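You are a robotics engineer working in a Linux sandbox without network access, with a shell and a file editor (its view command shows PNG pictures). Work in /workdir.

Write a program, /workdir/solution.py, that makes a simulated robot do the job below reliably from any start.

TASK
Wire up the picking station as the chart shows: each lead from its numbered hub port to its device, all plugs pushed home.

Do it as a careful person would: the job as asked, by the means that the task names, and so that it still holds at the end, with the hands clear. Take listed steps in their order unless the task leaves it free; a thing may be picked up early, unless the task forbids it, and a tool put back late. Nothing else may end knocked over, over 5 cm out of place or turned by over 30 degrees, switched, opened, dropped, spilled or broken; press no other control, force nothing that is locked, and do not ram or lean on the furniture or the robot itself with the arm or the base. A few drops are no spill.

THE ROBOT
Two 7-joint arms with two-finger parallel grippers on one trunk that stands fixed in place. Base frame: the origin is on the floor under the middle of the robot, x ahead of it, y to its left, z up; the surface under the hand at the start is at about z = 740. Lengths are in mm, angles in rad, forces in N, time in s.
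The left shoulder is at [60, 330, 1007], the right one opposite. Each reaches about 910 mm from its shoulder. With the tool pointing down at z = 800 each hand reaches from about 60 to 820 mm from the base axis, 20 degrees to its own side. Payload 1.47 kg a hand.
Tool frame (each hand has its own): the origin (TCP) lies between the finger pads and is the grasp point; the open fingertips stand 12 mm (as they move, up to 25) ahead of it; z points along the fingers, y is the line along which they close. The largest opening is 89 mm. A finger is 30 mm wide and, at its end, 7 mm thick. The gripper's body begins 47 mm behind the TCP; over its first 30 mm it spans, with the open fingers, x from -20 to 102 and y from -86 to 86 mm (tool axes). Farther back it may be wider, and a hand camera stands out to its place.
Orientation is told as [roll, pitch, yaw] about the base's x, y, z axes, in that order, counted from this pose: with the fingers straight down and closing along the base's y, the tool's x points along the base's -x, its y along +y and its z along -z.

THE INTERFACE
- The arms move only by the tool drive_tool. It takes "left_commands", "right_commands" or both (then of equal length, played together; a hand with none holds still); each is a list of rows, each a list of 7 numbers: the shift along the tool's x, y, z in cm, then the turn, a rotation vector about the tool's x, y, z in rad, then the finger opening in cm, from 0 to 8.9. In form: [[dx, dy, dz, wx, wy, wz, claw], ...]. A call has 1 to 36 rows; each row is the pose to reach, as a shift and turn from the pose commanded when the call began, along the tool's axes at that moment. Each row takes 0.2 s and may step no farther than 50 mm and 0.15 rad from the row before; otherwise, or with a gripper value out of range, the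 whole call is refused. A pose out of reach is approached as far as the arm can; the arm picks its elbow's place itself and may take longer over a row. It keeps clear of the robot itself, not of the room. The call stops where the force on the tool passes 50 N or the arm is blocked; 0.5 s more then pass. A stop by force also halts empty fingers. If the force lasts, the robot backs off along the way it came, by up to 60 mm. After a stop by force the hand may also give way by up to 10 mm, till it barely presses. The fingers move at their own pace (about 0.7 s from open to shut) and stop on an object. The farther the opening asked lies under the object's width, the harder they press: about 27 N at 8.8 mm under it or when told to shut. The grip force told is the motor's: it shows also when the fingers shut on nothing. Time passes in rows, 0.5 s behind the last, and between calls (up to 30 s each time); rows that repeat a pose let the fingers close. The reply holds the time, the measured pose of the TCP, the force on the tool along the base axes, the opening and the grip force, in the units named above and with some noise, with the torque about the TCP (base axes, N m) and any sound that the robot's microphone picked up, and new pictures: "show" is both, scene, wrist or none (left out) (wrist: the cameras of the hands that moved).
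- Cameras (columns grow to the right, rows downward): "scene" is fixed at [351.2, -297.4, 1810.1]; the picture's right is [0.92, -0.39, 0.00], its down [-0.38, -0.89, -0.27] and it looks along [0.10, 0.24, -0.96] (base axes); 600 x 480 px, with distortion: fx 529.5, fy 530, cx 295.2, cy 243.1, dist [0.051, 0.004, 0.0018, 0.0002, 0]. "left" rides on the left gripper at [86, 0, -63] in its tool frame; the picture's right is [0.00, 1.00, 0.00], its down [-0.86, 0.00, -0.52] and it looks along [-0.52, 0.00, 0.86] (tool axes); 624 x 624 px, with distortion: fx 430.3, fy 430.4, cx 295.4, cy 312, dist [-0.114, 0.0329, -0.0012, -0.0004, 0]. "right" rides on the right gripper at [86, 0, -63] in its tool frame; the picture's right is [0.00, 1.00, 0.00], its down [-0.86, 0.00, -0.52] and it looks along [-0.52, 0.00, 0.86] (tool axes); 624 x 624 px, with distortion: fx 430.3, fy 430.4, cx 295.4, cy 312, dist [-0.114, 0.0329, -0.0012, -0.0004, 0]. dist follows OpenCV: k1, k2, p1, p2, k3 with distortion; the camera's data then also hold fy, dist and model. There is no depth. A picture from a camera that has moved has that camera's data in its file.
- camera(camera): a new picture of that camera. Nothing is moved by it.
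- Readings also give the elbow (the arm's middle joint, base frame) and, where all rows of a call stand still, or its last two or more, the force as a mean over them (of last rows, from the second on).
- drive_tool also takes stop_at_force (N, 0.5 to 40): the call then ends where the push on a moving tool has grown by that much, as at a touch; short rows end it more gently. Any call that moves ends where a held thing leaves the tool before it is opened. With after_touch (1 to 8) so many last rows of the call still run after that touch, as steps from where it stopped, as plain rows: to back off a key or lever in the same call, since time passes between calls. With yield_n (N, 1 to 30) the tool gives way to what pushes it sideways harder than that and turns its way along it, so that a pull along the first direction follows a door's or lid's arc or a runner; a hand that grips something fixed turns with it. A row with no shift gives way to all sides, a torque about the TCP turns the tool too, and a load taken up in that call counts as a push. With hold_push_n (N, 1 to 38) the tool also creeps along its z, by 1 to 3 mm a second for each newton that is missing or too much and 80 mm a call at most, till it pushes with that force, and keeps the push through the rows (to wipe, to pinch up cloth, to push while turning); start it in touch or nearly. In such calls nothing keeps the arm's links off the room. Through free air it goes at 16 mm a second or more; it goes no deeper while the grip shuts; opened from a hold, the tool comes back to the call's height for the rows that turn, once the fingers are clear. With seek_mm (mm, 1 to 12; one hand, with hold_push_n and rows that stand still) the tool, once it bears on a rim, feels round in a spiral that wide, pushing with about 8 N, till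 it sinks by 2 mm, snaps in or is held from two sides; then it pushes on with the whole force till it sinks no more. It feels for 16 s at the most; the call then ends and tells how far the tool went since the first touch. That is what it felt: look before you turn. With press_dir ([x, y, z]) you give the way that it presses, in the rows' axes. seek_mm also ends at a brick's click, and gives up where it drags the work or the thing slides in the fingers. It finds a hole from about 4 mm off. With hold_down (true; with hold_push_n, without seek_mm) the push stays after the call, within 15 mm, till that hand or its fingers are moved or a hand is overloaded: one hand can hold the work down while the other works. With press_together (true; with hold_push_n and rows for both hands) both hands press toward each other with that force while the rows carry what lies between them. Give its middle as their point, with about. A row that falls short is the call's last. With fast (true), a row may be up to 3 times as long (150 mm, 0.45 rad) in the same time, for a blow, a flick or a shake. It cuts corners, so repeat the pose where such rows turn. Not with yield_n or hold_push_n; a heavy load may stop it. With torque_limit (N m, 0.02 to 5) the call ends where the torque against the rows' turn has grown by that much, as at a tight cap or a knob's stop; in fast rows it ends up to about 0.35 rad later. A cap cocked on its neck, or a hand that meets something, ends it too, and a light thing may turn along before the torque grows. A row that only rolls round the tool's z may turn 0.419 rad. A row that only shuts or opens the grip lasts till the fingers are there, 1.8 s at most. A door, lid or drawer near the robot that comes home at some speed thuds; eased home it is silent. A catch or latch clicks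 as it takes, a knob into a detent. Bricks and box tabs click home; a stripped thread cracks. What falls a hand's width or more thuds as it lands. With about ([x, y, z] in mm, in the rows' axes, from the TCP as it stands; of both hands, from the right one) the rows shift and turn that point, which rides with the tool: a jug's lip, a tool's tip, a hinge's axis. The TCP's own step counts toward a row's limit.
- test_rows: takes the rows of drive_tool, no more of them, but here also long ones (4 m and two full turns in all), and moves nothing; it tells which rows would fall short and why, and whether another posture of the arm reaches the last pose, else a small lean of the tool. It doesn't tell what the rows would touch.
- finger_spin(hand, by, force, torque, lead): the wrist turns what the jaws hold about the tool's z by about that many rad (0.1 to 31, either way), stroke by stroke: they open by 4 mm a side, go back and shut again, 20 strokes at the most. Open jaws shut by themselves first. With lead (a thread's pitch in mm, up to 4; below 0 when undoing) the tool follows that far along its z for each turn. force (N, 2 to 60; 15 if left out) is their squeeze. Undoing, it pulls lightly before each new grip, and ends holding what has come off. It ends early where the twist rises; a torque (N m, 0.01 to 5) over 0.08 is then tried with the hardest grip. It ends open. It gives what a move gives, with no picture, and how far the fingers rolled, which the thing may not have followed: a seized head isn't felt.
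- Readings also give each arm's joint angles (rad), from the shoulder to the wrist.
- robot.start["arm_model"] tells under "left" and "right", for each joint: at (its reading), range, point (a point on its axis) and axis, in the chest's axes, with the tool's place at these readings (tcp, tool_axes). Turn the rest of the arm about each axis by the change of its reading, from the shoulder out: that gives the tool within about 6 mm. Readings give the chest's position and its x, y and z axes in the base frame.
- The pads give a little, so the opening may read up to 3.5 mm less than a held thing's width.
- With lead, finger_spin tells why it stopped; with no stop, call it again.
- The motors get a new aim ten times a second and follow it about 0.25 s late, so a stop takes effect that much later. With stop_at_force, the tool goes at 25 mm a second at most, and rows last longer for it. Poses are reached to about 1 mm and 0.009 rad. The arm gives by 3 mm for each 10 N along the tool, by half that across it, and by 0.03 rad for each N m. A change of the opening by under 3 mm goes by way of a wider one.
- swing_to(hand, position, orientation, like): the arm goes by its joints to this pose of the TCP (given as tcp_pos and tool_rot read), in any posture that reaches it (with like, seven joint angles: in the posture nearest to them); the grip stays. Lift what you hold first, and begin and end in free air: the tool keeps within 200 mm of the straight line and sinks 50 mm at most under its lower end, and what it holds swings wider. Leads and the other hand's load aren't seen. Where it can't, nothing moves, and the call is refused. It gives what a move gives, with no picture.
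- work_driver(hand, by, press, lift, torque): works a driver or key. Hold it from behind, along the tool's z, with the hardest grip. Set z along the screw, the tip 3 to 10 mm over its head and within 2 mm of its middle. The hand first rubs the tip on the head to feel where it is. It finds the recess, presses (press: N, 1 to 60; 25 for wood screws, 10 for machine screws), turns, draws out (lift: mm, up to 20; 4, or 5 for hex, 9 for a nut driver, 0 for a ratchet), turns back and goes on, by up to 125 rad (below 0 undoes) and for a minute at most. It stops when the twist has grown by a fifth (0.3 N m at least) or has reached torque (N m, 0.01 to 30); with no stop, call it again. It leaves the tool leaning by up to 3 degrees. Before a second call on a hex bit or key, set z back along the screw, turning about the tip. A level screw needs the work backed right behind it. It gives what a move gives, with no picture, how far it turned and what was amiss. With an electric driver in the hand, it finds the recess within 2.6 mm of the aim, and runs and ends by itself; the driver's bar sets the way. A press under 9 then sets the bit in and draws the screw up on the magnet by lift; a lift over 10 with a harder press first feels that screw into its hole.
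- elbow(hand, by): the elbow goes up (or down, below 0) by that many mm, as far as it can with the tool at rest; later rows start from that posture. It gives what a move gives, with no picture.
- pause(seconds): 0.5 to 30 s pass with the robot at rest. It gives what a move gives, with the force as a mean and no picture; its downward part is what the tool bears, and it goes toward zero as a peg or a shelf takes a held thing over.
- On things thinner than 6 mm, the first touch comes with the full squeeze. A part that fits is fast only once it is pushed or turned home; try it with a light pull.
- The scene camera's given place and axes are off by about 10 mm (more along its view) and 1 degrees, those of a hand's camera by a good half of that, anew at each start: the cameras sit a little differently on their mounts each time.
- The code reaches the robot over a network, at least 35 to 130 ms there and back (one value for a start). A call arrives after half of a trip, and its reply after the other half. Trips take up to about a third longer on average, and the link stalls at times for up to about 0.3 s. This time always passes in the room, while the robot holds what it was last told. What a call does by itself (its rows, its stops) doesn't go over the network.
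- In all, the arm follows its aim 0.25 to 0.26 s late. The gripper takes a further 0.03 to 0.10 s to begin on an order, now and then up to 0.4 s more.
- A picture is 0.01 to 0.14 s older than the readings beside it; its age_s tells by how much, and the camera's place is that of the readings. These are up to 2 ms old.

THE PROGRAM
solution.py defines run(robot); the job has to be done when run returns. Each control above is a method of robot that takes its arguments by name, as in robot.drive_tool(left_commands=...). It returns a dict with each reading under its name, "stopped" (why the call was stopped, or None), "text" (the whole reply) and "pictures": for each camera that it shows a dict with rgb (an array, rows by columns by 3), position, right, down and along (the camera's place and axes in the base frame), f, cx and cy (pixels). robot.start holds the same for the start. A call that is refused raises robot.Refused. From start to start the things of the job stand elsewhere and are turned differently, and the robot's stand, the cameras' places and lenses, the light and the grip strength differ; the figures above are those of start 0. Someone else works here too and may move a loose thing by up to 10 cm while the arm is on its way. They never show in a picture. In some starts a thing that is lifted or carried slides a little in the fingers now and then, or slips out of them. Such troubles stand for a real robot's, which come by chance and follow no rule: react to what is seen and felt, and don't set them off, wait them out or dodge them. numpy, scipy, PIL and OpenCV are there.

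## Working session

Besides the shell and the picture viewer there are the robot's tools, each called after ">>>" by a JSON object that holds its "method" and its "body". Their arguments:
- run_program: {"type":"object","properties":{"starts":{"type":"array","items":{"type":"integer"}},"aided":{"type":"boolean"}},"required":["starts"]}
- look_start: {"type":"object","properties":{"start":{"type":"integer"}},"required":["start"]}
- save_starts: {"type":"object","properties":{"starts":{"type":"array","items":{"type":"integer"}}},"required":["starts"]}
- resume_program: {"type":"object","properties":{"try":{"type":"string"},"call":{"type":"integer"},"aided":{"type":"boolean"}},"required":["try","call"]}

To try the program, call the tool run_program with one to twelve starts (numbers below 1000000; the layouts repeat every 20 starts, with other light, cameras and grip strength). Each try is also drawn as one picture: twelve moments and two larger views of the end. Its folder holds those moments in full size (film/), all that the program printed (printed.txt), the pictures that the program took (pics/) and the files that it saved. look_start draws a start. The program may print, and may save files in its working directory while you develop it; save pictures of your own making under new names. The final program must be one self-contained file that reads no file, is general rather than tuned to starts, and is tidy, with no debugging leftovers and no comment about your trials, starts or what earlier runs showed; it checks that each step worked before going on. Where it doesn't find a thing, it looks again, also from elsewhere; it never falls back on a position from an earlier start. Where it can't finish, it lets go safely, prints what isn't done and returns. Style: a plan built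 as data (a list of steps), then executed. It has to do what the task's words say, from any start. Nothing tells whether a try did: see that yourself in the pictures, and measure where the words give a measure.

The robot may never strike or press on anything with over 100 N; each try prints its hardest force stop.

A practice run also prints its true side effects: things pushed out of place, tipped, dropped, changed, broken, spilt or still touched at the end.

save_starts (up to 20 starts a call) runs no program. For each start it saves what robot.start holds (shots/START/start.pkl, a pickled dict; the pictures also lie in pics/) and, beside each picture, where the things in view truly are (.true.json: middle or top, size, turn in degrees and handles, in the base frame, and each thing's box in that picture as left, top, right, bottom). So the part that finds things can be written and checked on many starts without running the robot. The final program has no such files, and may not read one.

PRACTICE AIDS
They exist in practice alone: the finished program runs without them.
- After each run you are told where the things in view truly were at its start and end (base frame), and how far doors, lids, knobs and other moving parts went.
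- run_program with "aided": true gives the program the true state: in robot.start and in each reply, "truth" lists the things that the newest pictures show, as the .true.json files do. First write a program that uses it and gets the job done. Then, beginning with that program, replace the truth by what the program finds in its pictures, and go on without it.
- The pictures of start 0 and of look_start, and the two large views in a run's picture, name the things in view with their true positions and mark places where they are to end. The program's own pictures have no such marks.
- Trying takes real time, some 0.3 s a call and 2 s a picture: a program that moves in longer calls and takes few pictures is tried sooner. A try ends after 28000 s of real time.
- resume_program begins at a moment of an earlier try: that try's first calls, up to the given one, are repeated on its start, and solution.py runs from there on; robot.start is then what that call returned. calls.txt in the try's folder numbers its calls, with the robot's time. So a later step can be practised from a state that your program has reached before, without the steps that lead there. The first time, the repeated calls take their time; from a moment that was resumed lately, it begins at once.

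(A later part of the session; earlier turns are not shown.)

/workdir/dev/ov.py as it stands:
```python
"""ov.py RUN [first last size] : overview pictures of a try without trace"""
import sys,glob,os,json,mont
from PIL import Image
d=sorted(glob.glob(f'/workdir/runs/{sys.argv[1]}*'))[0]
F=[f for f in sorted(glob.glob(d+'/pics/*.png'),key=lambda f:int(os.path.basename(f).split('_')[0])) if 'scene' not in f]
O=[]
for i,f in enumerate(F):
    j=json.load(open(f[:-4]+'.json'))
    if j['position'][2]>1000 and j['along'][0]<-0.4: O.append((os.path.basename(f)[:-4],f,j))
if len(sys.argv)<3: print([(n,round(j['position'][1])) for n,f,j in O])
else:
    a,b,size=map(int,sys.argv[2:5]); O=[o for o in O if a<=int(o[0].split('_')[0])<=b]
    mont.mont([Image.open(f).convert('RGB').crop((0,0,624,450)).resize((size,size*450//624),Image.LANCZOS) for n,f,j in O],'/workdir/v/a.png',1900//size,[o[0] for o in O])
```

View /workdir/v/a.png

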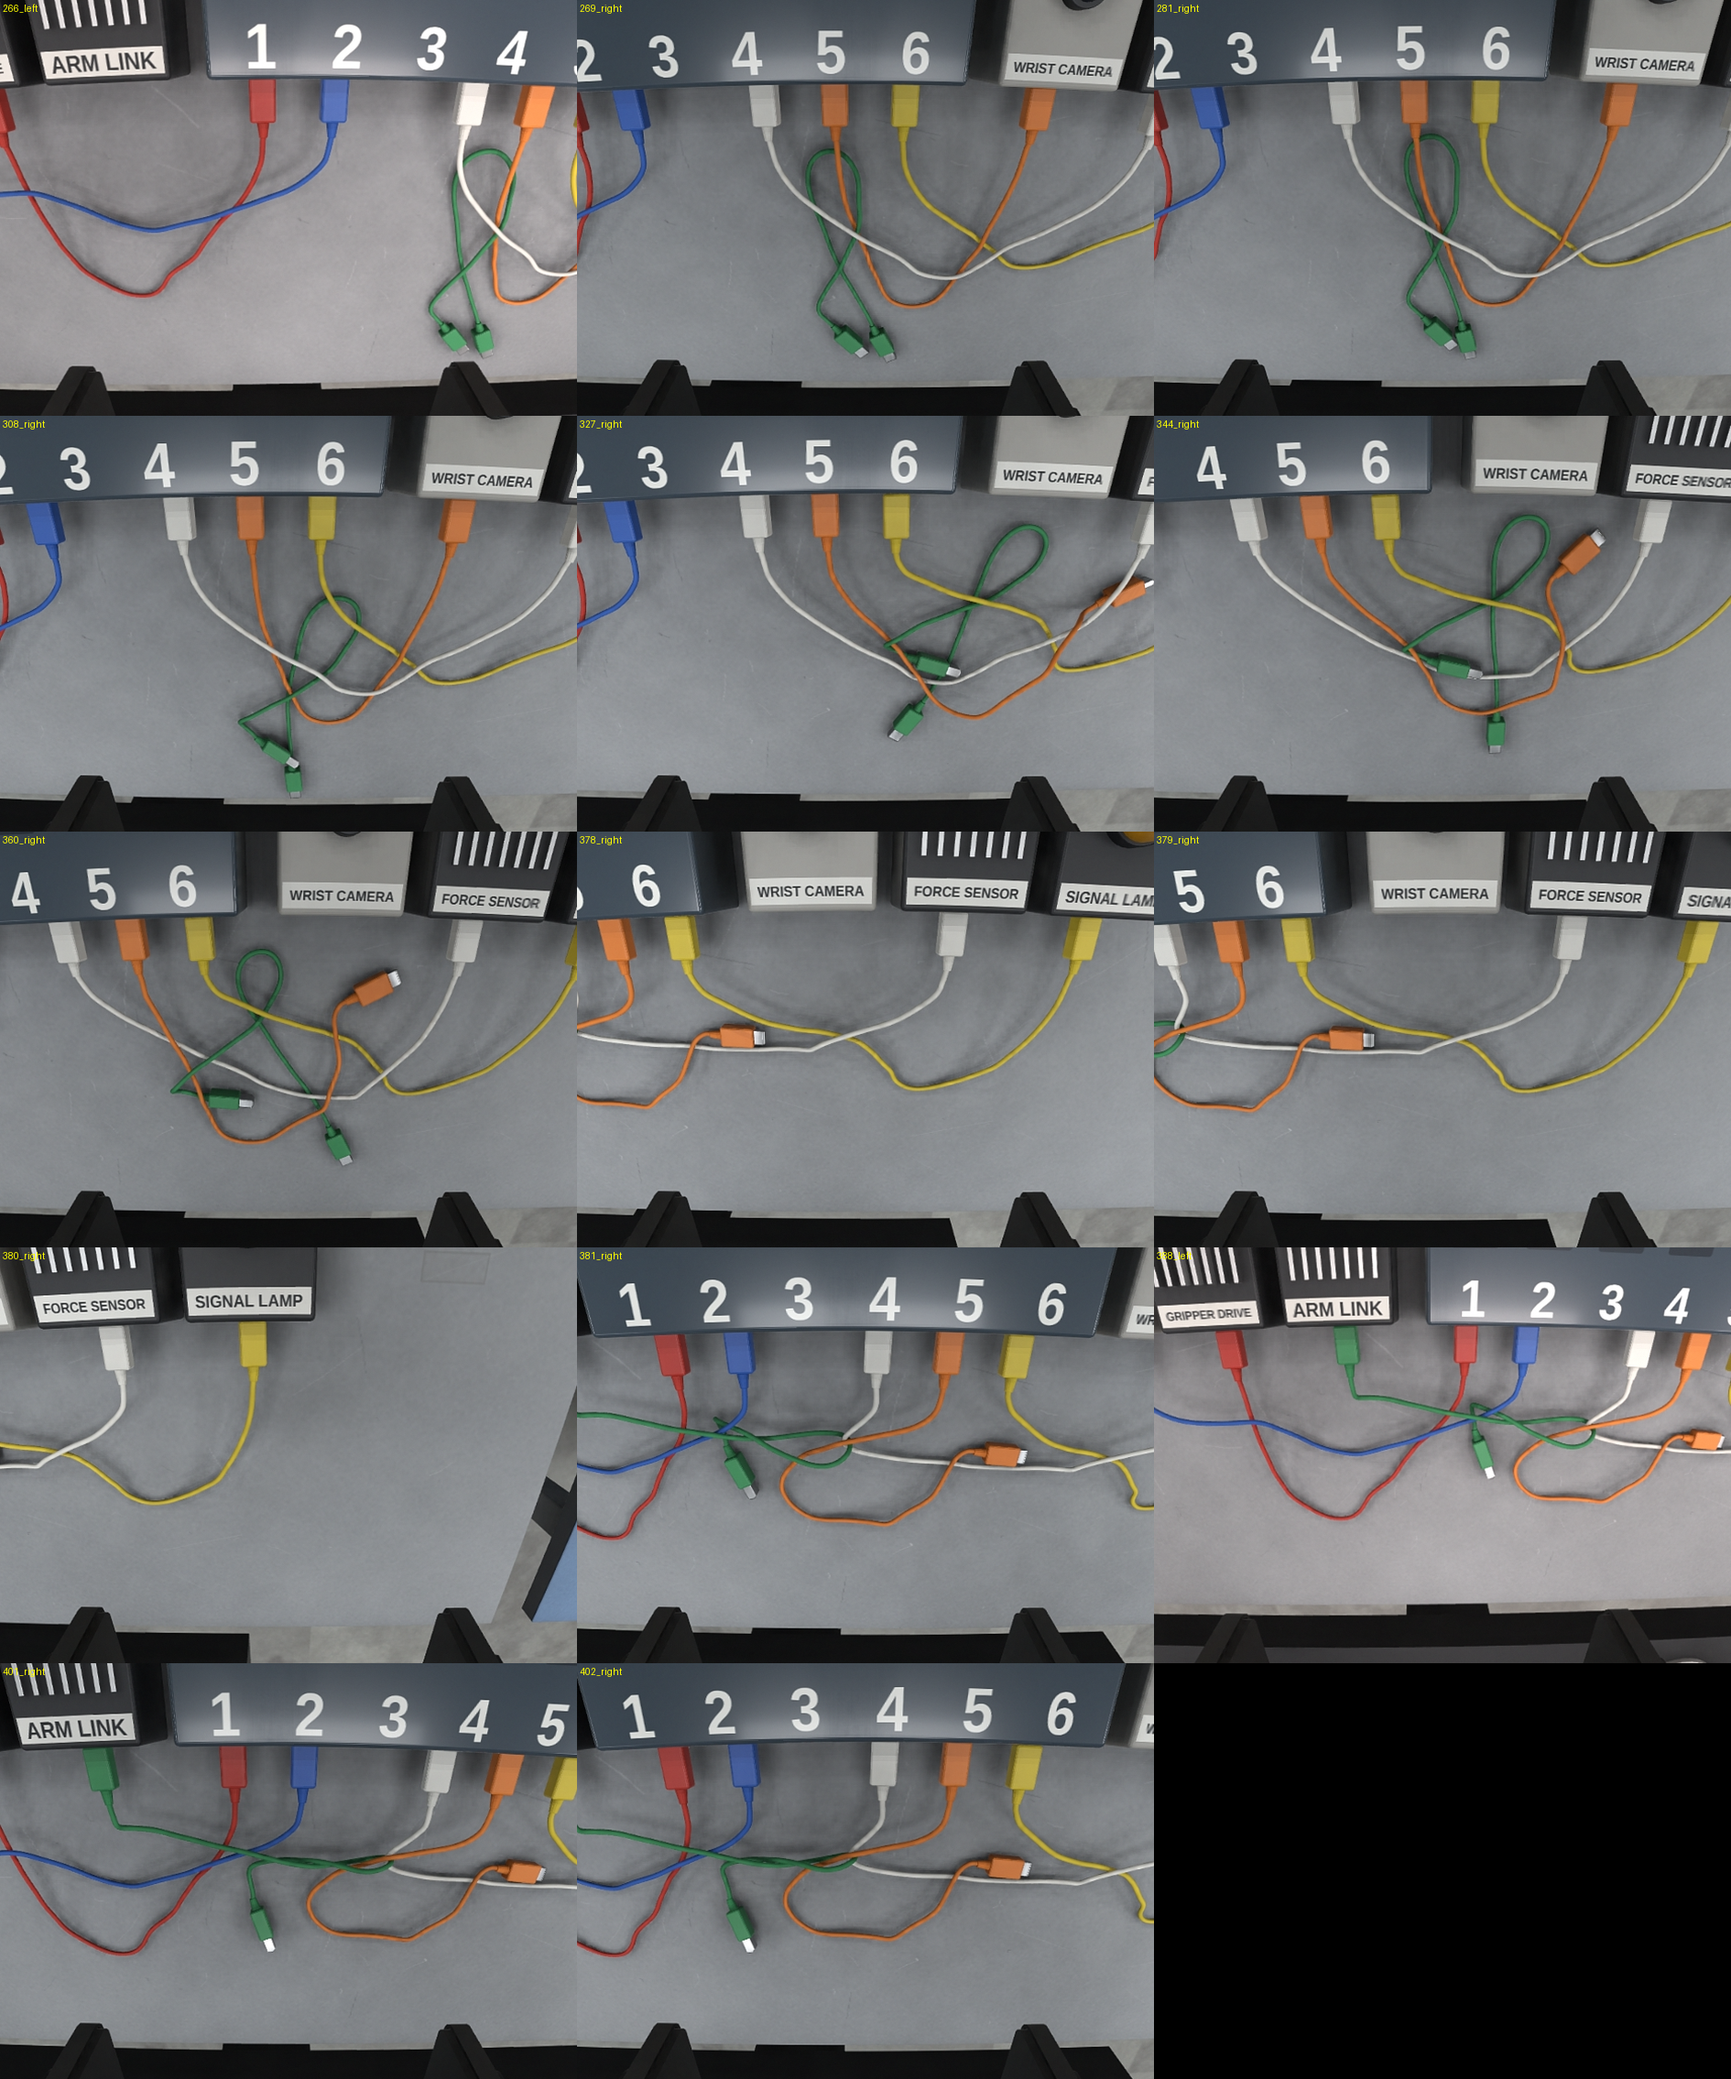

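```bash
cd /workdir; md5sum solution.py dev/final23.py; wc -l solution.py dev/p*.py; cat dev/p4_job.py
```

```text
4cbdf6c7195d7f2629fcf80bbf084909  solution.py
4cbdf6c7195d7f2629fcf80bbf084909  dev/final23.py
  1635 solution.py
   203 dev/p1_model.py
   460 dev/p2_see.py
   387 dev/p3_hand.py
   618 dev/p4_job.py
    37 dev/p5_dev.py
  3340 total
# ---------------------------------------------------------------- the steps

SEARCH_POSES = ((330, 70, 1020, 0, -0.3, 0), (280, 160, 1020, 0, -0.4, 0), (430, 120, 1000, 0, -0.3, 0))
CALIBRATION_POSES = (  # of the left hand, in the station's frame
    (-130, 70, 100, 0, -0.45, 0.1), (-75, 110, 130, 0.4, 0.05, 0.2), (-120, 300, 105, 0, -0.4, 0.3),
    (-90, 230, 110, -0.3, -0.1, 1.1), (-90, 100, 108, -0.42, 0, 1.57),
    (-90, 70, 108, 0.42, 0, -1.57), (-90, 200, 110, 0.35, -0.1, -1.3),
)
CLOSE_LOOKS = (  # of the hand, from the plug: away from the camera, sideways, up
    (-10, 55, 115), (55, 0, 115), (-10, -55, 115),
)
DRAWN_FREE = (-190, 460, BODY[2], 0, 0, np.pi / 2)  # where the left hand drags a plug, in the station's frame
DETOUR = 4.0     # cost of laying a plug down first
ATTEMPTS = 5     # for each socket and stage
TUGS = 3         # for each step
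CROWDED, HOPELESS = 14.0, 80.0  # costs of a grip
CARRY_HEIGHT = 100.0
PUSH = 18.0
OVERSHOOT = 15.0  # of a push's aim, so that the yielding arm builds up that force
TIPPING_ROLL = 0.95  # that lays a plug flat which stands on its edge


class Job:
    def __init__(self, robot):
        self.robot = robot
        self.hands = [Hand(robot, "left"), Hand(robot, "right")]
        self.station = None
        self.seated = {}     # socket: colour
        self.last_left = {}  # colour: how far to the left its loose plugs were last seen
        self.laid = {}       # colour: the spot where a plug was laid aside, and its socket
        self.begun = set()   # the leads whose wiring has begun
        self.failed = []     # grips that did not work in this step
        self.pinched = []    # where cables were tugged in this step
        self.tipped = 0      # how often a plug was tipped over in this step
        self.inspected = False

    # ------------------------------------------------------------ getting about

    def rest(self, hand):
        """Bring an arm to its side, into its usual posture."""
        pose = mirrored(REST, hand.sign)
        if not hand.is_at(pose, 30):
            hand.move(*hand.route(pose))
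        if not hand.is_at(pose, 30) or np.abs(hand.joints - REST_JOINTS).max() > 0.9:
            print("  swing", hand.side, hand.pose, hand.joints)  # DEV
            if hand.pose[2] < pose[2] - 80:
                hand.move(levelled(hand.pose), stop_at_force=6)
                hand.move(at_height(hand.pose, pose[2] - 80))
            if hand.pose[2] < TABLE_LEVEL + 90:
                raise Trouble(f"the {hand.side} hand does not come up from the table")
            hand.swing(pose, REST_JOINTS)

    def use(self, hand):
        """Get the other arm out of this one's way, and unwind this one if its shoulder is twisted far."""
        for other in self.hands:
            if other is not hand:
                self.rest(other)
        if np.abs(hand.joints[[0, 2]]).max() > 2:
            self.rest(hand)
        return hand

    def hand_for(self, pose):
        return self.use(min(self.hands, key=lambda hand: np.linalg.norm(hand.span(pose))))

    def see(self, hand, pose):
        """A labelled picture from this pose, without the plugs that are home."""
        view = hand.look(pose).classify(self.station)
        for socket, colour in self.seated.items():
            corners = lattice((BOOT_END - 2, BODY[0]), (-11.5, 11.5), (-9.5, 9.5))
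            view.hide(place(self.station.seat(socket), corners), colour)
        return view

    def withdraw(self, height=TRAVEL_HEIGHT - 20):
        """Let go of whatever a hand holds near the table, and lift the hands clear."""
        for hand in self.hands:
            if hand.opening == 0:
                if hand.width > 1:
                    low = at_height(hand.pose, TABLE_LEVEL + FINGER_TIP + 6)
                    hand.move(off_the_table(low, PLUG_OPENING, self.station), step=5, stop_at_force=3)
                hand.give_way(12)
                hand.grip(max(PLUG_OPENING, hand.width + 6))
            hand.rise(height)

    def park(self):
        self.withdraw(ABOVE_LEADS)
        for hand in self.hands:
            self.rest(hand)

    def recover(self, trouble):
        print(trouble)
        try:
            self.park()
        except Trouble as further:
            print(further)

    # ------------------------------------------------------------ the station

    def measure_station(self):
        for hand in self.hands:
            hand.mount = np.zeros(6)
        self.find_station()
        self.calibrate()

    def find_station(self):
        views = (hand.view(self.robot.start) for hand in self.hands if self.station is None)
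        further = (self.use(hand).look(mirrored(pose, hand.sign)) for hand in self.hands for pose in SEARCH_POSES)
        for view in itertools.chain(views, further):
            matched, station = recognise_station(view)
            print("station", matched)  # DEV
            if matched > 5.5:
                self.station = station
                return
        raise Trouble("the row of sockets was not found")

    def calibrate(self):
        """Measure the station and both cameras' mounts from close pictures of the sockets."""
        shots = []
        for hand in self.hands:
            self.use(hand)
            for pose in CALIBRATION_POSES:
                picture = hand.look(self.station.pose_at(*mirrored(pose, hand.sign))).picture
                shots.append((hand.side, picture, dark_holes(picture["rgb"])))
        frontal = shots[::len(CALIBRATION_POSES)]
        for chosen, within, leeway in ((frontal, 22, 3), (shots, 16, 10), (shots, 8, 10)):
            self.fit_station(chosen, within, leeway=leeway)
        self.station = Station(*self.station.pose[:2], self.feel_table(), self.station.heading)
        if self.fit_station(shots, 3, leeway=0.15, wobble=0.07) > 0.6:
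            raise Trouble("the sockets do not lie as expected")

    def fit_station(self, shots, within, **leeways):
        mounts = {hand.side: hand.mount for hand in self.hands}
        sightings = [(side, picture, match_holes(View(picture, mounts[side]), holes, self.station, within))
                     for side, picture, holes in shots]
        if any(np.mean([len(pairs) for side, _, pairs in sightings if side == own]) < 1.5 for own in mounts):
            raise Trouble("too few sockets were seen from close by")
        sightings = [sighting for sighting in sightings if sighting[2]]
        self.station, mounts, error = adjust(self.station, mounts, sightings, **leeways)
        print("calibration", self.station.pose * [1, 1, 1, 0, 0, 1000], round(error, 2), *[m * [1, 1, 1, 1e3, 1e3, 1e3] for m in mounts.values()], [len(s[2]) for s in sightings])  # DEV
        for hand in self.hands:
            hand.mount = mounts[hand.side]
        return error

    def feel_table(self):
        """Touch a bare spot with the fingertips. Returns the table's level."""
        view = self.overview(-250)
        spots = place(self.station.pose, lattice(np.arange(-170, -79, 10), np.arange(-400, -99, 10), [0]))
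        patch = lattice(*[np.arange(-32, 33, 2)] * 2, [0])
        taken = (view.label_at(view.project(spots[:, None] + patch)[0]) != BARE).sum(1)
        for spot in spots[taken.argsort()[:40:15]]:
            touch = np.r_[spot + [0, 0, FINGER_TIP], 0, 0, -np.pi / 2]
            hand = self.hand_for(touch)
            hand.opening = PLUG_OPENING
            hand.approach(lifted(touch, 20))
            stopped = hand.move(lifted(touch, -6), step=1.5, hold=2, stop_at_force=3)["stopped"]
            level = hand.pose[2] - FINGER_TIP
            print("  table", level, hand.force, hand.pose)  # DEV
            self.withdraw()
            if stopped and abs(level - self.station.table) < 2.5:
                return level
        raise Trouble("the table was not felt where it was seen")

    # ------------------------------------------------------------ finding loose plugs

    def overview(self, left, ahead=70, up=260):
        """Look out over the table from above the sockets."""
        pose = self.station.pose_at(-ahead, left, up, yaw=np.pi)
        hand = self.hand_for(pose)
        hand.opening = WIDE_OPEN
        return self.see(hand, pose)

    def sightings(self, colour):
        """Yield (plugs, view) for each overview that shows loose plugs of this colour, doubtful ones late."""
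        first = self.last_left.get(colour, midway(colour))
        lefts = [first, *sorted((-400, -200, 0, 200, 400), key=lambda left: abs(left - first))]
        for ahead, up in ((70, 260), (170, 200)):
            doubtful = []
            for left in lefts:
                view = self.overview(left, ahead, up)
                plugs = find_plugs(view, colour, self.station)
                seen_at = self.station.local(plugs[0].pose[:3])[1] if plugs else left
                if abs(seen_at - left) > 150:
                    view = self.overview(np.clip(seen_at, -400, 400), ahead, up)
                    plugs = find_plugs(view, colour, self.station)
                self.report("overview", plugs, view)  # DEV
                if plugs and min(map(self.doubt, plugs)) < DOUBTFUL:
                    yield plugs, view
                elif plugs:
                    doubtful.append((plugs, view))
            yield from sorted(doubtful, key=lambda sighting: min(map(self.doubt, sighting[0])))

    def doubt(self, plug):
        """A plug's misfit, and more for each grip that failed at its place."""
        return plug.misfit + 0.07 * sum(plug.gap(grip.spot) < 10 for grip in self.failed)

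    def examine(self, plug):
        """Measure a plug from close by. Returns it with the clutter around it, or None if it is not there."""
        hand = self.hand_for(np.r_[plug.pose[:2], self.station.table + 60, 0, 0, 0])
        hand.opening = PLUG_OPENING
        yaw = hand.middle_yaw(plug.pose)
        yaw += np.clip(wrap(plug.pose[5] + np.pi - yaw), -2.1, 2.1)
        views, corners = [], place(plug.pose, BODY_CORNERS)
        for offset in CLOSE_LOOKS:
            pose = compose(np.r_[plug.pose[:2], self.station.table, 0, 0, yaw], np.r_[offset, 0, 0, 0])
            for _ in range(12):
                if self.station.hides(corners[self.station.in_front(corners) > 2], place(pose, CAMERA)).any():
                    pose[:3] -= 7 * self.station.inward
            while self.station.clearance(place(pose, gripper_shell(hand.opening))) < 15:
                pose[:3] += [0, 0, 8] - 2 * self.station.inward
            views.append(self.see(hand, pose))
        fits = [fit for colour in CHART for fit in measure_plugs(views, colour, self.station, plug.pose)]
        self.report("close", fits, views[-1])  # DEV
        own = [fit for fit in fits if fit.colour == plug.colour and fit.gap(plug.pose) < 45]
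        if not own:
            return None
        plug = min(own, key=lambda fit: fit.misfit + max(fit.gap(plug.pose) - 10, 0) / 100)
        others = [fit for fit in fits if fit.gap(plug.pose) > 12 or fit.colour not in (plug.colour, "white")]
        return plug, clutter_around(plug, views, others + self.seated_plugs(), self.station)

    def seated_plugs(self):
        return [Plug(colour, self.station.seat(socket), 0.0) for socket, colour in self.seated.items()]

    def open_sockets(self, colour):
        return sorted((socket for socket in CHART[colour] if socket not in self.seated), key=SOCKETS.get)

    def drag(self, plug, socket):
        """From 1, where a loose lead would be dragged along behind this plug, to -1, where it would unfold."""
        loose = len(self.open_sockets(plug.colour)) == 2
        return loose * np.sin(plug.pose[5] - self.station.heading) * np.sign(SOCKETS[socket] - midway(plug.colour))

    def pair_off(self, plugs):
        """Give each plug of a lead an open socket, so that the lead's legs do not cross."""
        colour = plugs[0].colour
        sockets = self.open_sockets(colour)
        plugs = sorted((plug for plug in plugs if plug.misfit < plugs[0].misfit + 0.2), key=self.doubt)
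        if len(sockets) < 2:
            return [(plug, sockets[0]) for plug in plugs]
        spot, socket = self.laid.get(colour, (None, None))
        if socket and min(plug.gap(spot) for plug in plugs) < 35:
            plugs.sort(key=lambda plug: plug.gap(spot))
            sockets.sort(key=lambda other: other != socket)
        elif len(plugs) < 2:
            sockets.sort(key=lambda other: self.drag(plugs[0], other))
        elif plugs[0].to_the_left(plugs[1].pose) < plugs[1].to_the_left(plugs[0].pose):
            plugs.reverse()
        return list(zip(plugs, sockets))

    def locate(self, colour, sockets):
        """Find the handiest loose plug for these sockets. Returns it, its clutter, its socket and an overview."""
        def effort(pair):
            plug, socket = pair
            clutter = solid_clutter([other for other in plugs if other is not plug])
            cost = self.choose_grip(plug, clutter, socket, DETOUR)[0] + 2.2 * self.drag(*pair) + 12 * self.doubt(plug)
            ahead = self.station.in_front(plug.pose[:3])
            return cost + ahead / 80 - max(ELBOW_ROOM - 20 - ahead, 0) / 4

        for plugs, view in self.sightings(colour):
            for plug, socket in sorted(self.pair_off(plugs), key=effort):
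                found = socket in sockets and self.examine(plug)
                if found:
                    self.last_left[colour] = self.station.local(found[0].pose[:3])[1]
                    return (*found, socket, view)
        return None

    def in_the_way(self, colour):
        """Like locate, for a plug of another lead that lies where this lead is going to hang."""
        def distance(pair):
            return self.station.beside_loop(colour, pair[0].pose[:3])

        view = self.overview(midway(colour))
        leads = [find_plugs(view, other, self.station) for other in CHART
                 if other != colour and self.open_sockets(other)]
        self.report("room", sum(leads, []), view)  # DEV
        for plug, socket in sorted((pair for plugs in leads if plugs for pair in self.pair_off(plugs)), key=distance):
            found = self.doubt(plug) < DOUBTFUL and distance((plug, socket)) < 1.05 and self.examine(plug)
            if found:
                return (*found, socket, view)
        return None

    def follow(self, plug, view):
        """The course of this plug's lead, or None, with the overview that shows it."""
        ends = [self.station.seat(socket) for socket in CHART[plug.colour] if socket in self.seated]
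        ends += [twin.pose for twin in find_plugs(view, plug.colour, self.station) if twin.gap(plug.pose) > 13.5]
        if not ends:
            return None, view
        cable = follow_cable(view, plug, ends[0], self.station)
< truncated lines 296-348 >
...evel), at_height(target, level), step=15, hold=1, stop_at_force=6)
        if hand.width < min(width, 2 * BODY[1]) - 2:
            raise Trouble("the plug slipped out of the fingers")

    def put_down(self, hand, target, opening):
        """Carry the held plug low to where the hand is at the target, and let go."""
        self.carry(hand, target, max(hand.pose[2], target[2] + 25))
        hand.move(lifted(target, 8), step=10, stop_at_force=4)
        hand.move(target, step=3, stop_at_force=3)
        hand.grip(opening)
        hand.move(backed_off(hand.pose, 18), step=6, stop_at_force=6)

    def lay_aside(self, plug, grip, held, socket, view, roll):
        """Lay the held plug down in the open, rolled by so much, where it can be taken for its socket."""
        hand, seat = grip.hand, self.station.seat(socket)
        opening = min(grip.hold.opening, hand.width + 8)
        for spot in free_spots(plug, view, self.station, self.begun)[:1000]:
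            target = off_the_table(compose(spot + [0, 0, 0, roll, 0, 0], invert(held)), opening, self.station)
            handy = any(other.carries(compose(spot, HALF_TURN), compose(seat, HALF_TURN)) for other in self.hands)
            if (handy and hand.carries(grip.pose, target)
                    and self.station.clearance(place(target, gripper_shell(opening))) > 5):
                print("  lay aside at", self.station.local(spot[:3]), spot[5], roll)  # DEV
                self.laid[plug.colour] = spot, socket
                return self.put_down(hand, target, opening)
        raise Trouble("there is no free place to lay the plug")

    def slide_out(self, plug, grip):
        """Slide the held plug away from the station. The fingers push the lead's other plug along."""
        by = ELBOW_ROOM - self.station.in_front(plug.pose[:3])
        grip.hand.move(lifted(grip.pose, 1) - np.r_[by * self.station.inward, 0, 0, 0], step=5, stop_at_force=5)
        grip.hand.grip(grip.hold.opening)
        grip.hand.move(backed_off(grip.hand.pose, 18), step=6, stop_at_force=6)

    def tug(self, colour, courses, view):
        """Draw a plug back past the crossing on one of these courses. Returns whether there was a way to do it."""
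        tugs = [tug for course in courses for tug in tugs_for(*course, colour, view, self.hands, self.station)
                if all(np.linalg.norm(tug.first[:2] - spot) > 20 for spot in self.pinched)]
        if not tugs or len(self.pinched) >= TUGS:
            return False
        best = min(tugs, key=lambda tug: tug.cost)
        hand, first, last = best.hand, best.first, best.last
        self.pinched.append(first[:2])
        print("  tug", round(best.cost, 1), hand.side, self.station.local(first[:3]), self.station.local(last[:3]), first[5])  # DEV
        self.use(hand).opening = CABLE_OPENING
        hand.approach(lifted(first, 20))
        hand.move(first, step=5, hold=1, stop_at_force=4)
        hand.grip(0)
        print("  pinched", hand.pose - hand.wound(first), hand.width, hand.force)  # DEV
        if hand.width > 1:
            hand.move(at_height(first, last[2]), last, step=8, stop_at_force=5)
        print("  tugged", hand.pose - hand.wound(last), hand.width, hand.force)  # DEV
        self.withdraw(ABOVE_LEADS)
        return True

    def draw_out(self, plug, view):
        """Draw a plug that the fingers do not get at into the open by its cable. Returns whether that was tried."""
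        cable, view = self.follow(plug, view)
        print("  draw out", cable is not None)  # DEV
        return cable is not None and self.tug(plug.colour, [(cable, 45)], view)

    def unthread(self, plug, view):
        """If this lead is threaded through a finished one, draw it back out. Returns whether that was tried."""
        colour = plug.colour
        finished = [other for other in CHART if not self.open_sockets(other) and (
            side_by_side(colour, other) or self.failed and self.station.beside_loop(other, plug.pose[:3]) < 0.85)]
        cable, view = self.follow(plug, view) if finished else (None, view)
        if finished: print("  followed", CALLS[0], None if cable is None else {other: passes_under(view, cable, other, self.station) for other in CHART if other != colour and passes_under(view, cable, other, self.station)}, round(follow_cable.cost, 1))  # DEV
        courses = () if cable is None else (cable, cable[::-1])[:len(self.open_sockets(colour))]
        passes = [(course, passes_under(view, course, other, self.station)) for course in courses for other in finished]
        return self.tug(colour, [(course, crossings[0]) for course, crossings in passes if len(crossings) % 2], view)

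    # ------------------------------------------------------------ sockets

    def push(self, hand, home):
        aim = home + np.r_[OVERSHOOT * self.station.inward, 0, 0, 0]
        return hand.move(aim, step=1.5, hold=2, stop_at_force=PUSH)

    def push_home(self, hand, home):
        """Push the held plug in, till the hand is at home or past it. Returns whether the plug snapped in."""
        reply = self.push(hand, home)
        print("  pushed", hand.pose - hand.wound(home), hand.force, reply.get("heard"), bool(reply["stopped"]))  # DEV
        if "snap" not in reply.get("heard", "") and reply["stopped"] and hand.width > WIDTHS["sides"][0]:
            direction = self.station.inward @ turn(hand.pose[3:]) @ TOOL_AXES
            reply = hand.drive([hand.aim] * 3, hold_push_n=PUSH, seek_mm=4, press_dir=direction.tolist())
            print("  sought", hand.pose - hand.wound(home), hand.force, reply.get("heard"), reply["stopped"])  # DEV
        return "snap" in reply.get("heard", "") and (home - hand.pose)[:3] @ self.station.inward < 5

    def plug_in(self, plug, grip, held, socket):
        """Take the held plug to its socket and push it home. If that fails, put it back."""
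        hand, seat = grip.hand, self.station.seat(socket)
        ready = compose(before_socket(seat, plug.colour), invert(held))
        level = self.station.table + CARRY_HEIGHT
        try:
            self.carry(hand, ready, level)
            hand.go(ready, step=10, hold=1, stop_at_force=6)
            hand.settle(ready)
            if not self.push_home(hand, compose(seat, invert(held))):
                hand.move(ready, step=5)
                hand.move(at_height(ready, level), step=15, stop_at_force=6)
                raise Trouble(f"the plug did not go into {socket}")
        except Trouble:
            if hand.width > WIDTHS["sides"][0]:
                self.put_down(hand, lifted(grip.pose, 2), grip.hold.opening)
            raise
        self.seated[socket] = plug.colour
        hand.grip(PLUG_OPENING)
        aside = unplace(seat, compose(hand.pose, held)[:3])[1]
        self.station = Station(*self.station.pose_at(0, 0.25 * np.clip(aside, -1.5, 1.5), 0)[[0, 1, 2, 5]])

    def handle(self, plug, clutter, socket, view, detour):
        """Plug a plug in, or lay it in the open if that costs less. Returns whether it was laid down."""
        _, grip, direct = self.choose_grip(plug, clutter, socket, detour)
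        if (not grip or grip.cost > CROWDED) and self.draw_out(plug, view):
            return False
        if not grip or grip.cost > HOPELESS:
            raise Trouble(f"no hand gets at the {plug.colour} plug")
        print("  grip", socket, grip.hand.side, grip.hold.part, grip.hold.spot, grip.hold.opening, grip.pose, round(grip.cost, 2), round(_, 2), direct)  # DEV
        try:
            held = self.pick(plug, grip)
            on_edge = grip.hold.part == "sides" and grip.hand.width < SQUARE_GRIP[0]
            roll = TIPPING_ROLL * (-1) ** self.tipped if on_edge and plug.colour in FLAT_TIPPED else 0
            self.tipped += bool(roll)
            direct = direct and not roll and grip.hand.width <= SQUARE_GRIP[1]
            if direct:
                self.plug_in(plug, grip, held, socket)
            elif grip.hold.part == "ends" and self.station.corners(plug.pose):
                self.slide_out(plug, grip)
            else:
                self.lay_aside(plug, grip, held, socket, view, roll)
            self.withdraw()
        except Trouble as trouble:
            self.failed.append(grip)
            self.recover(f"{plug.colour} lead: {trouble}")
            return False
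        return not direct

    def make_room(self, colour):
        """Move other leads' plugs out from where this lead is going to hang."""
        self.begun.add(colour)
        self.failed, self.pinched = [], []
        for _ in range(4):
            found = self.open_sockets(colour) and self.in_the_way(colour)
            if not found:
                return
            self.handle(*found, detour=0)

    def wire(self, colour, sockets):
        """Plug a lead into these sockets. The more often a plug was laid aside, the less that is preferred."""
        self.failed, self.pinched, self.tipped = [], [], 0
        detours = dict.fromkeys(sockets, DETOUR)
        for _ in range(ATTEMPTS * len(sockets)):
            if all(socket in self.seated for socket in sockets) or self.tipped > 2:
                return
            self.inspected = False
            found = self.locate(colour, sockets)
            if not found:
                raise Trouble(f"no loose {colour} plug was found")
            plug, _, socket, view = found
            if not self.unthread(plug, view):
                twins = twins_beside(plug, view, self.station)  # one that lies against the station is drawn away first
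                cramped = any(self.station.in_front(twin.pose[:3]) < ELBOW_ROOM / 2 for twin in twins)
                detours[socket] += 1.5 * self.handle(*found, detours[socket] - cramped * DETOUR)

    def grip_in_socket(self, hand, socket, out):
        """Shut the fingers on the plug that sticks out of this socket by so much, and note if it is missing."""
        pose = compose(self.station.seat(socket), np.array([-6.5 - out, 0, 0, 0, 0.17, np.pi]))
        pose = backed_off(pose, FINGER_TIP - 4)
        self.use(hand).opening = PLUG_OPENING
        hand.approach(lifted(pose, 25))
        hand.go(pose, step=5, hold=1, stop_at_force=5)
        hand.grip(0)
        if hand.width < WIDTHS["sides"][0]:
            del self.seated[socket]
            hand.grip(PLUG_OPENING)
            raise Trouble(f"there is no plug in {socket}")

    def press_again(self, socket, out):
        hand = self.hand_for(lifted(self.station.seat(socket), FINGER_TIP))
        self.grip_in_socket(hand, socket, out)
        pose = hand.pose  # DEV
        self.push(hand, hand.pose + np.r_[out * self.station.inward, 0, 0, 0])
        print("  pressed again", socket, hand.pose - hand.wound(pose), hand.force)  # DEV
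        hand.grip(PLUG_OPENING)
        self.withdraw()

    def start_over(self, colour):
        """If only one plug of this lead would go in, take it out again and draw the whole lead free by it."""
        if len(self.open_sockets(colour)) != 1:
            return
        socket = next(socket for socket in CHART[colour] if socket in self.seated)
        seat, hand = self.station.seat(socket), max(self.hands, key=lambda hand: hand.sign * midway(colour))
        self.grip_in_socket(hand, socket, 0)
        held = compose(invert(hand.pose), seat)
        self.inspected = False
        clear = compose(before_socket(seat, colour, 12), invert(held))
        hand.move(clear, step=2, hold=2, stop_at_force=PUSH + 7)
        print("  unplugged", socket, hand.pose - hand.wound(clear), hand.width, hand.force)  # DEV
        if not hand.is_at(clear, 8):
            hand.grip(PLUG_OPENING)
            raise Trouble(f"the plug did not come out of {socket}")
        del self.seated[socket]
        hand.go(at_height(clear, self.station.table + CARRY_HEIGHT), step=15, stop_at_force=6)
        spot = self.station.pose_at(*mirrored(DRAWN_FREE, hand.sign))
        self.put_down(hand, off_the_table(compose(spot, invert(held)), PLUG_OPENING, self.station), PLUG_OPENING)
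        self.withdraw(ABOVE_LEADS)

    def inspect(self):
        """Look down on the sockets: press home what sticks out, and note what is missing."""
        if self.inspected:
            return
        checked = True
        for left in (295, 70, -70, -295):
            pose = self.station.pose_at(-85, left, 160, pitch=0.3, yaw=np.pi)
            hand = self.hand_for(pose)
            hand.opening = WIDE_OPEN
            view = hand.look(pose).classify(self.station)
            outs = {socket: sticks_out(view, colour, self.station.seat(socket))
                    for socket, colour in self.seated.items()
                    if abs(SOCKETS[socket] - left) < 100 and SOCKETS[socket] * left > 0}
            flush = min([out for out in outs.values() if out is not None] + [1.2])
            print("  inspect", outs, CALLS[0])  # DEV
            for socket, out in outs.items():
                if out is not None and out < flush + 0.9:
                    continue
                checked = False
                try:
                    self.press_again(socket, out or 0)
                except Trouble as trouble:
                    self.recover(f"{socket}: {trouble}")
        self.inspected = checked

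    def report(self, what, plugs, view):  # DEV
        print(f"  {what} #{CALLS[0]}", " ".join(f"{p.colour[:2]}{self.station.local(p.pose[:3]).round(1).tolist()}r{p.pose[3]:.2f}p{p.pose[4]:.2f}h{np.degrees(wrap(p.pose[5])):.0f}m{p.misfit:.2f}" for p in plugs))  # DEV


@dataclass(frozen=True)
class Step:
    name: str
    arguments: tuple = ()
    tries: int = 2
    vital: bool = False


def make_plan():
    """Measure the station, wire each lead and look the work over. Later rounds mend what is amiss."""
    wiring = []
    for colour, sockets in STAGES:
        if sockets == CHART[colour]:
            wiring.append(Step("make_room", (colour,)))
        wiring.append(Step("wire", (colour, sockets)))
    wiring.append(Step("inspect"))
    freeing = [Step("start_over", (colour,)) for colour in CHART]
    return [Step("measure_station", tries=3, vital=True), *wiring * 2, *freeing, *wiring * 2, Step("park")]


def execute(job, step):
    """Returns whether the step went through."""
    for _ in range(step.tries):
        try:
            dev_step(job, step.name, step.arguments)  # DEV
            getattr(job, step.name)(*step.arguments)
            return True
        except Trouble as trouble:
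            job.recover(trouble)
    return False


def run(robot):
    robot = Recorder(robot)  # DEV
    job = Job(robot)
    plan = make_plan()
    plan = dev_plan(job, plan)  # DEV
    for step in plan:
        if not execute(job, step) and step.vital:
            break
    dev_step(job, "end", ())  # DEV
    if STEPS: return print("seated", job.seated)  # DEV
    for colour, sockets in CHART.items():
        for socket in sockets:
            if socket not in job.seated:
                print(f"Not done: the {colour} lead is not plugged into {socket}")
```

```bash
cd /workdir/dev; python3 ov.py 041_start312 451 663 630; ls /workdir/v
```

```text
a.png
b.png
c0.png
c1.png
c2.png
c3.png
scene0.png
scene12.png
scene18.png
scene6.png
w.png
```

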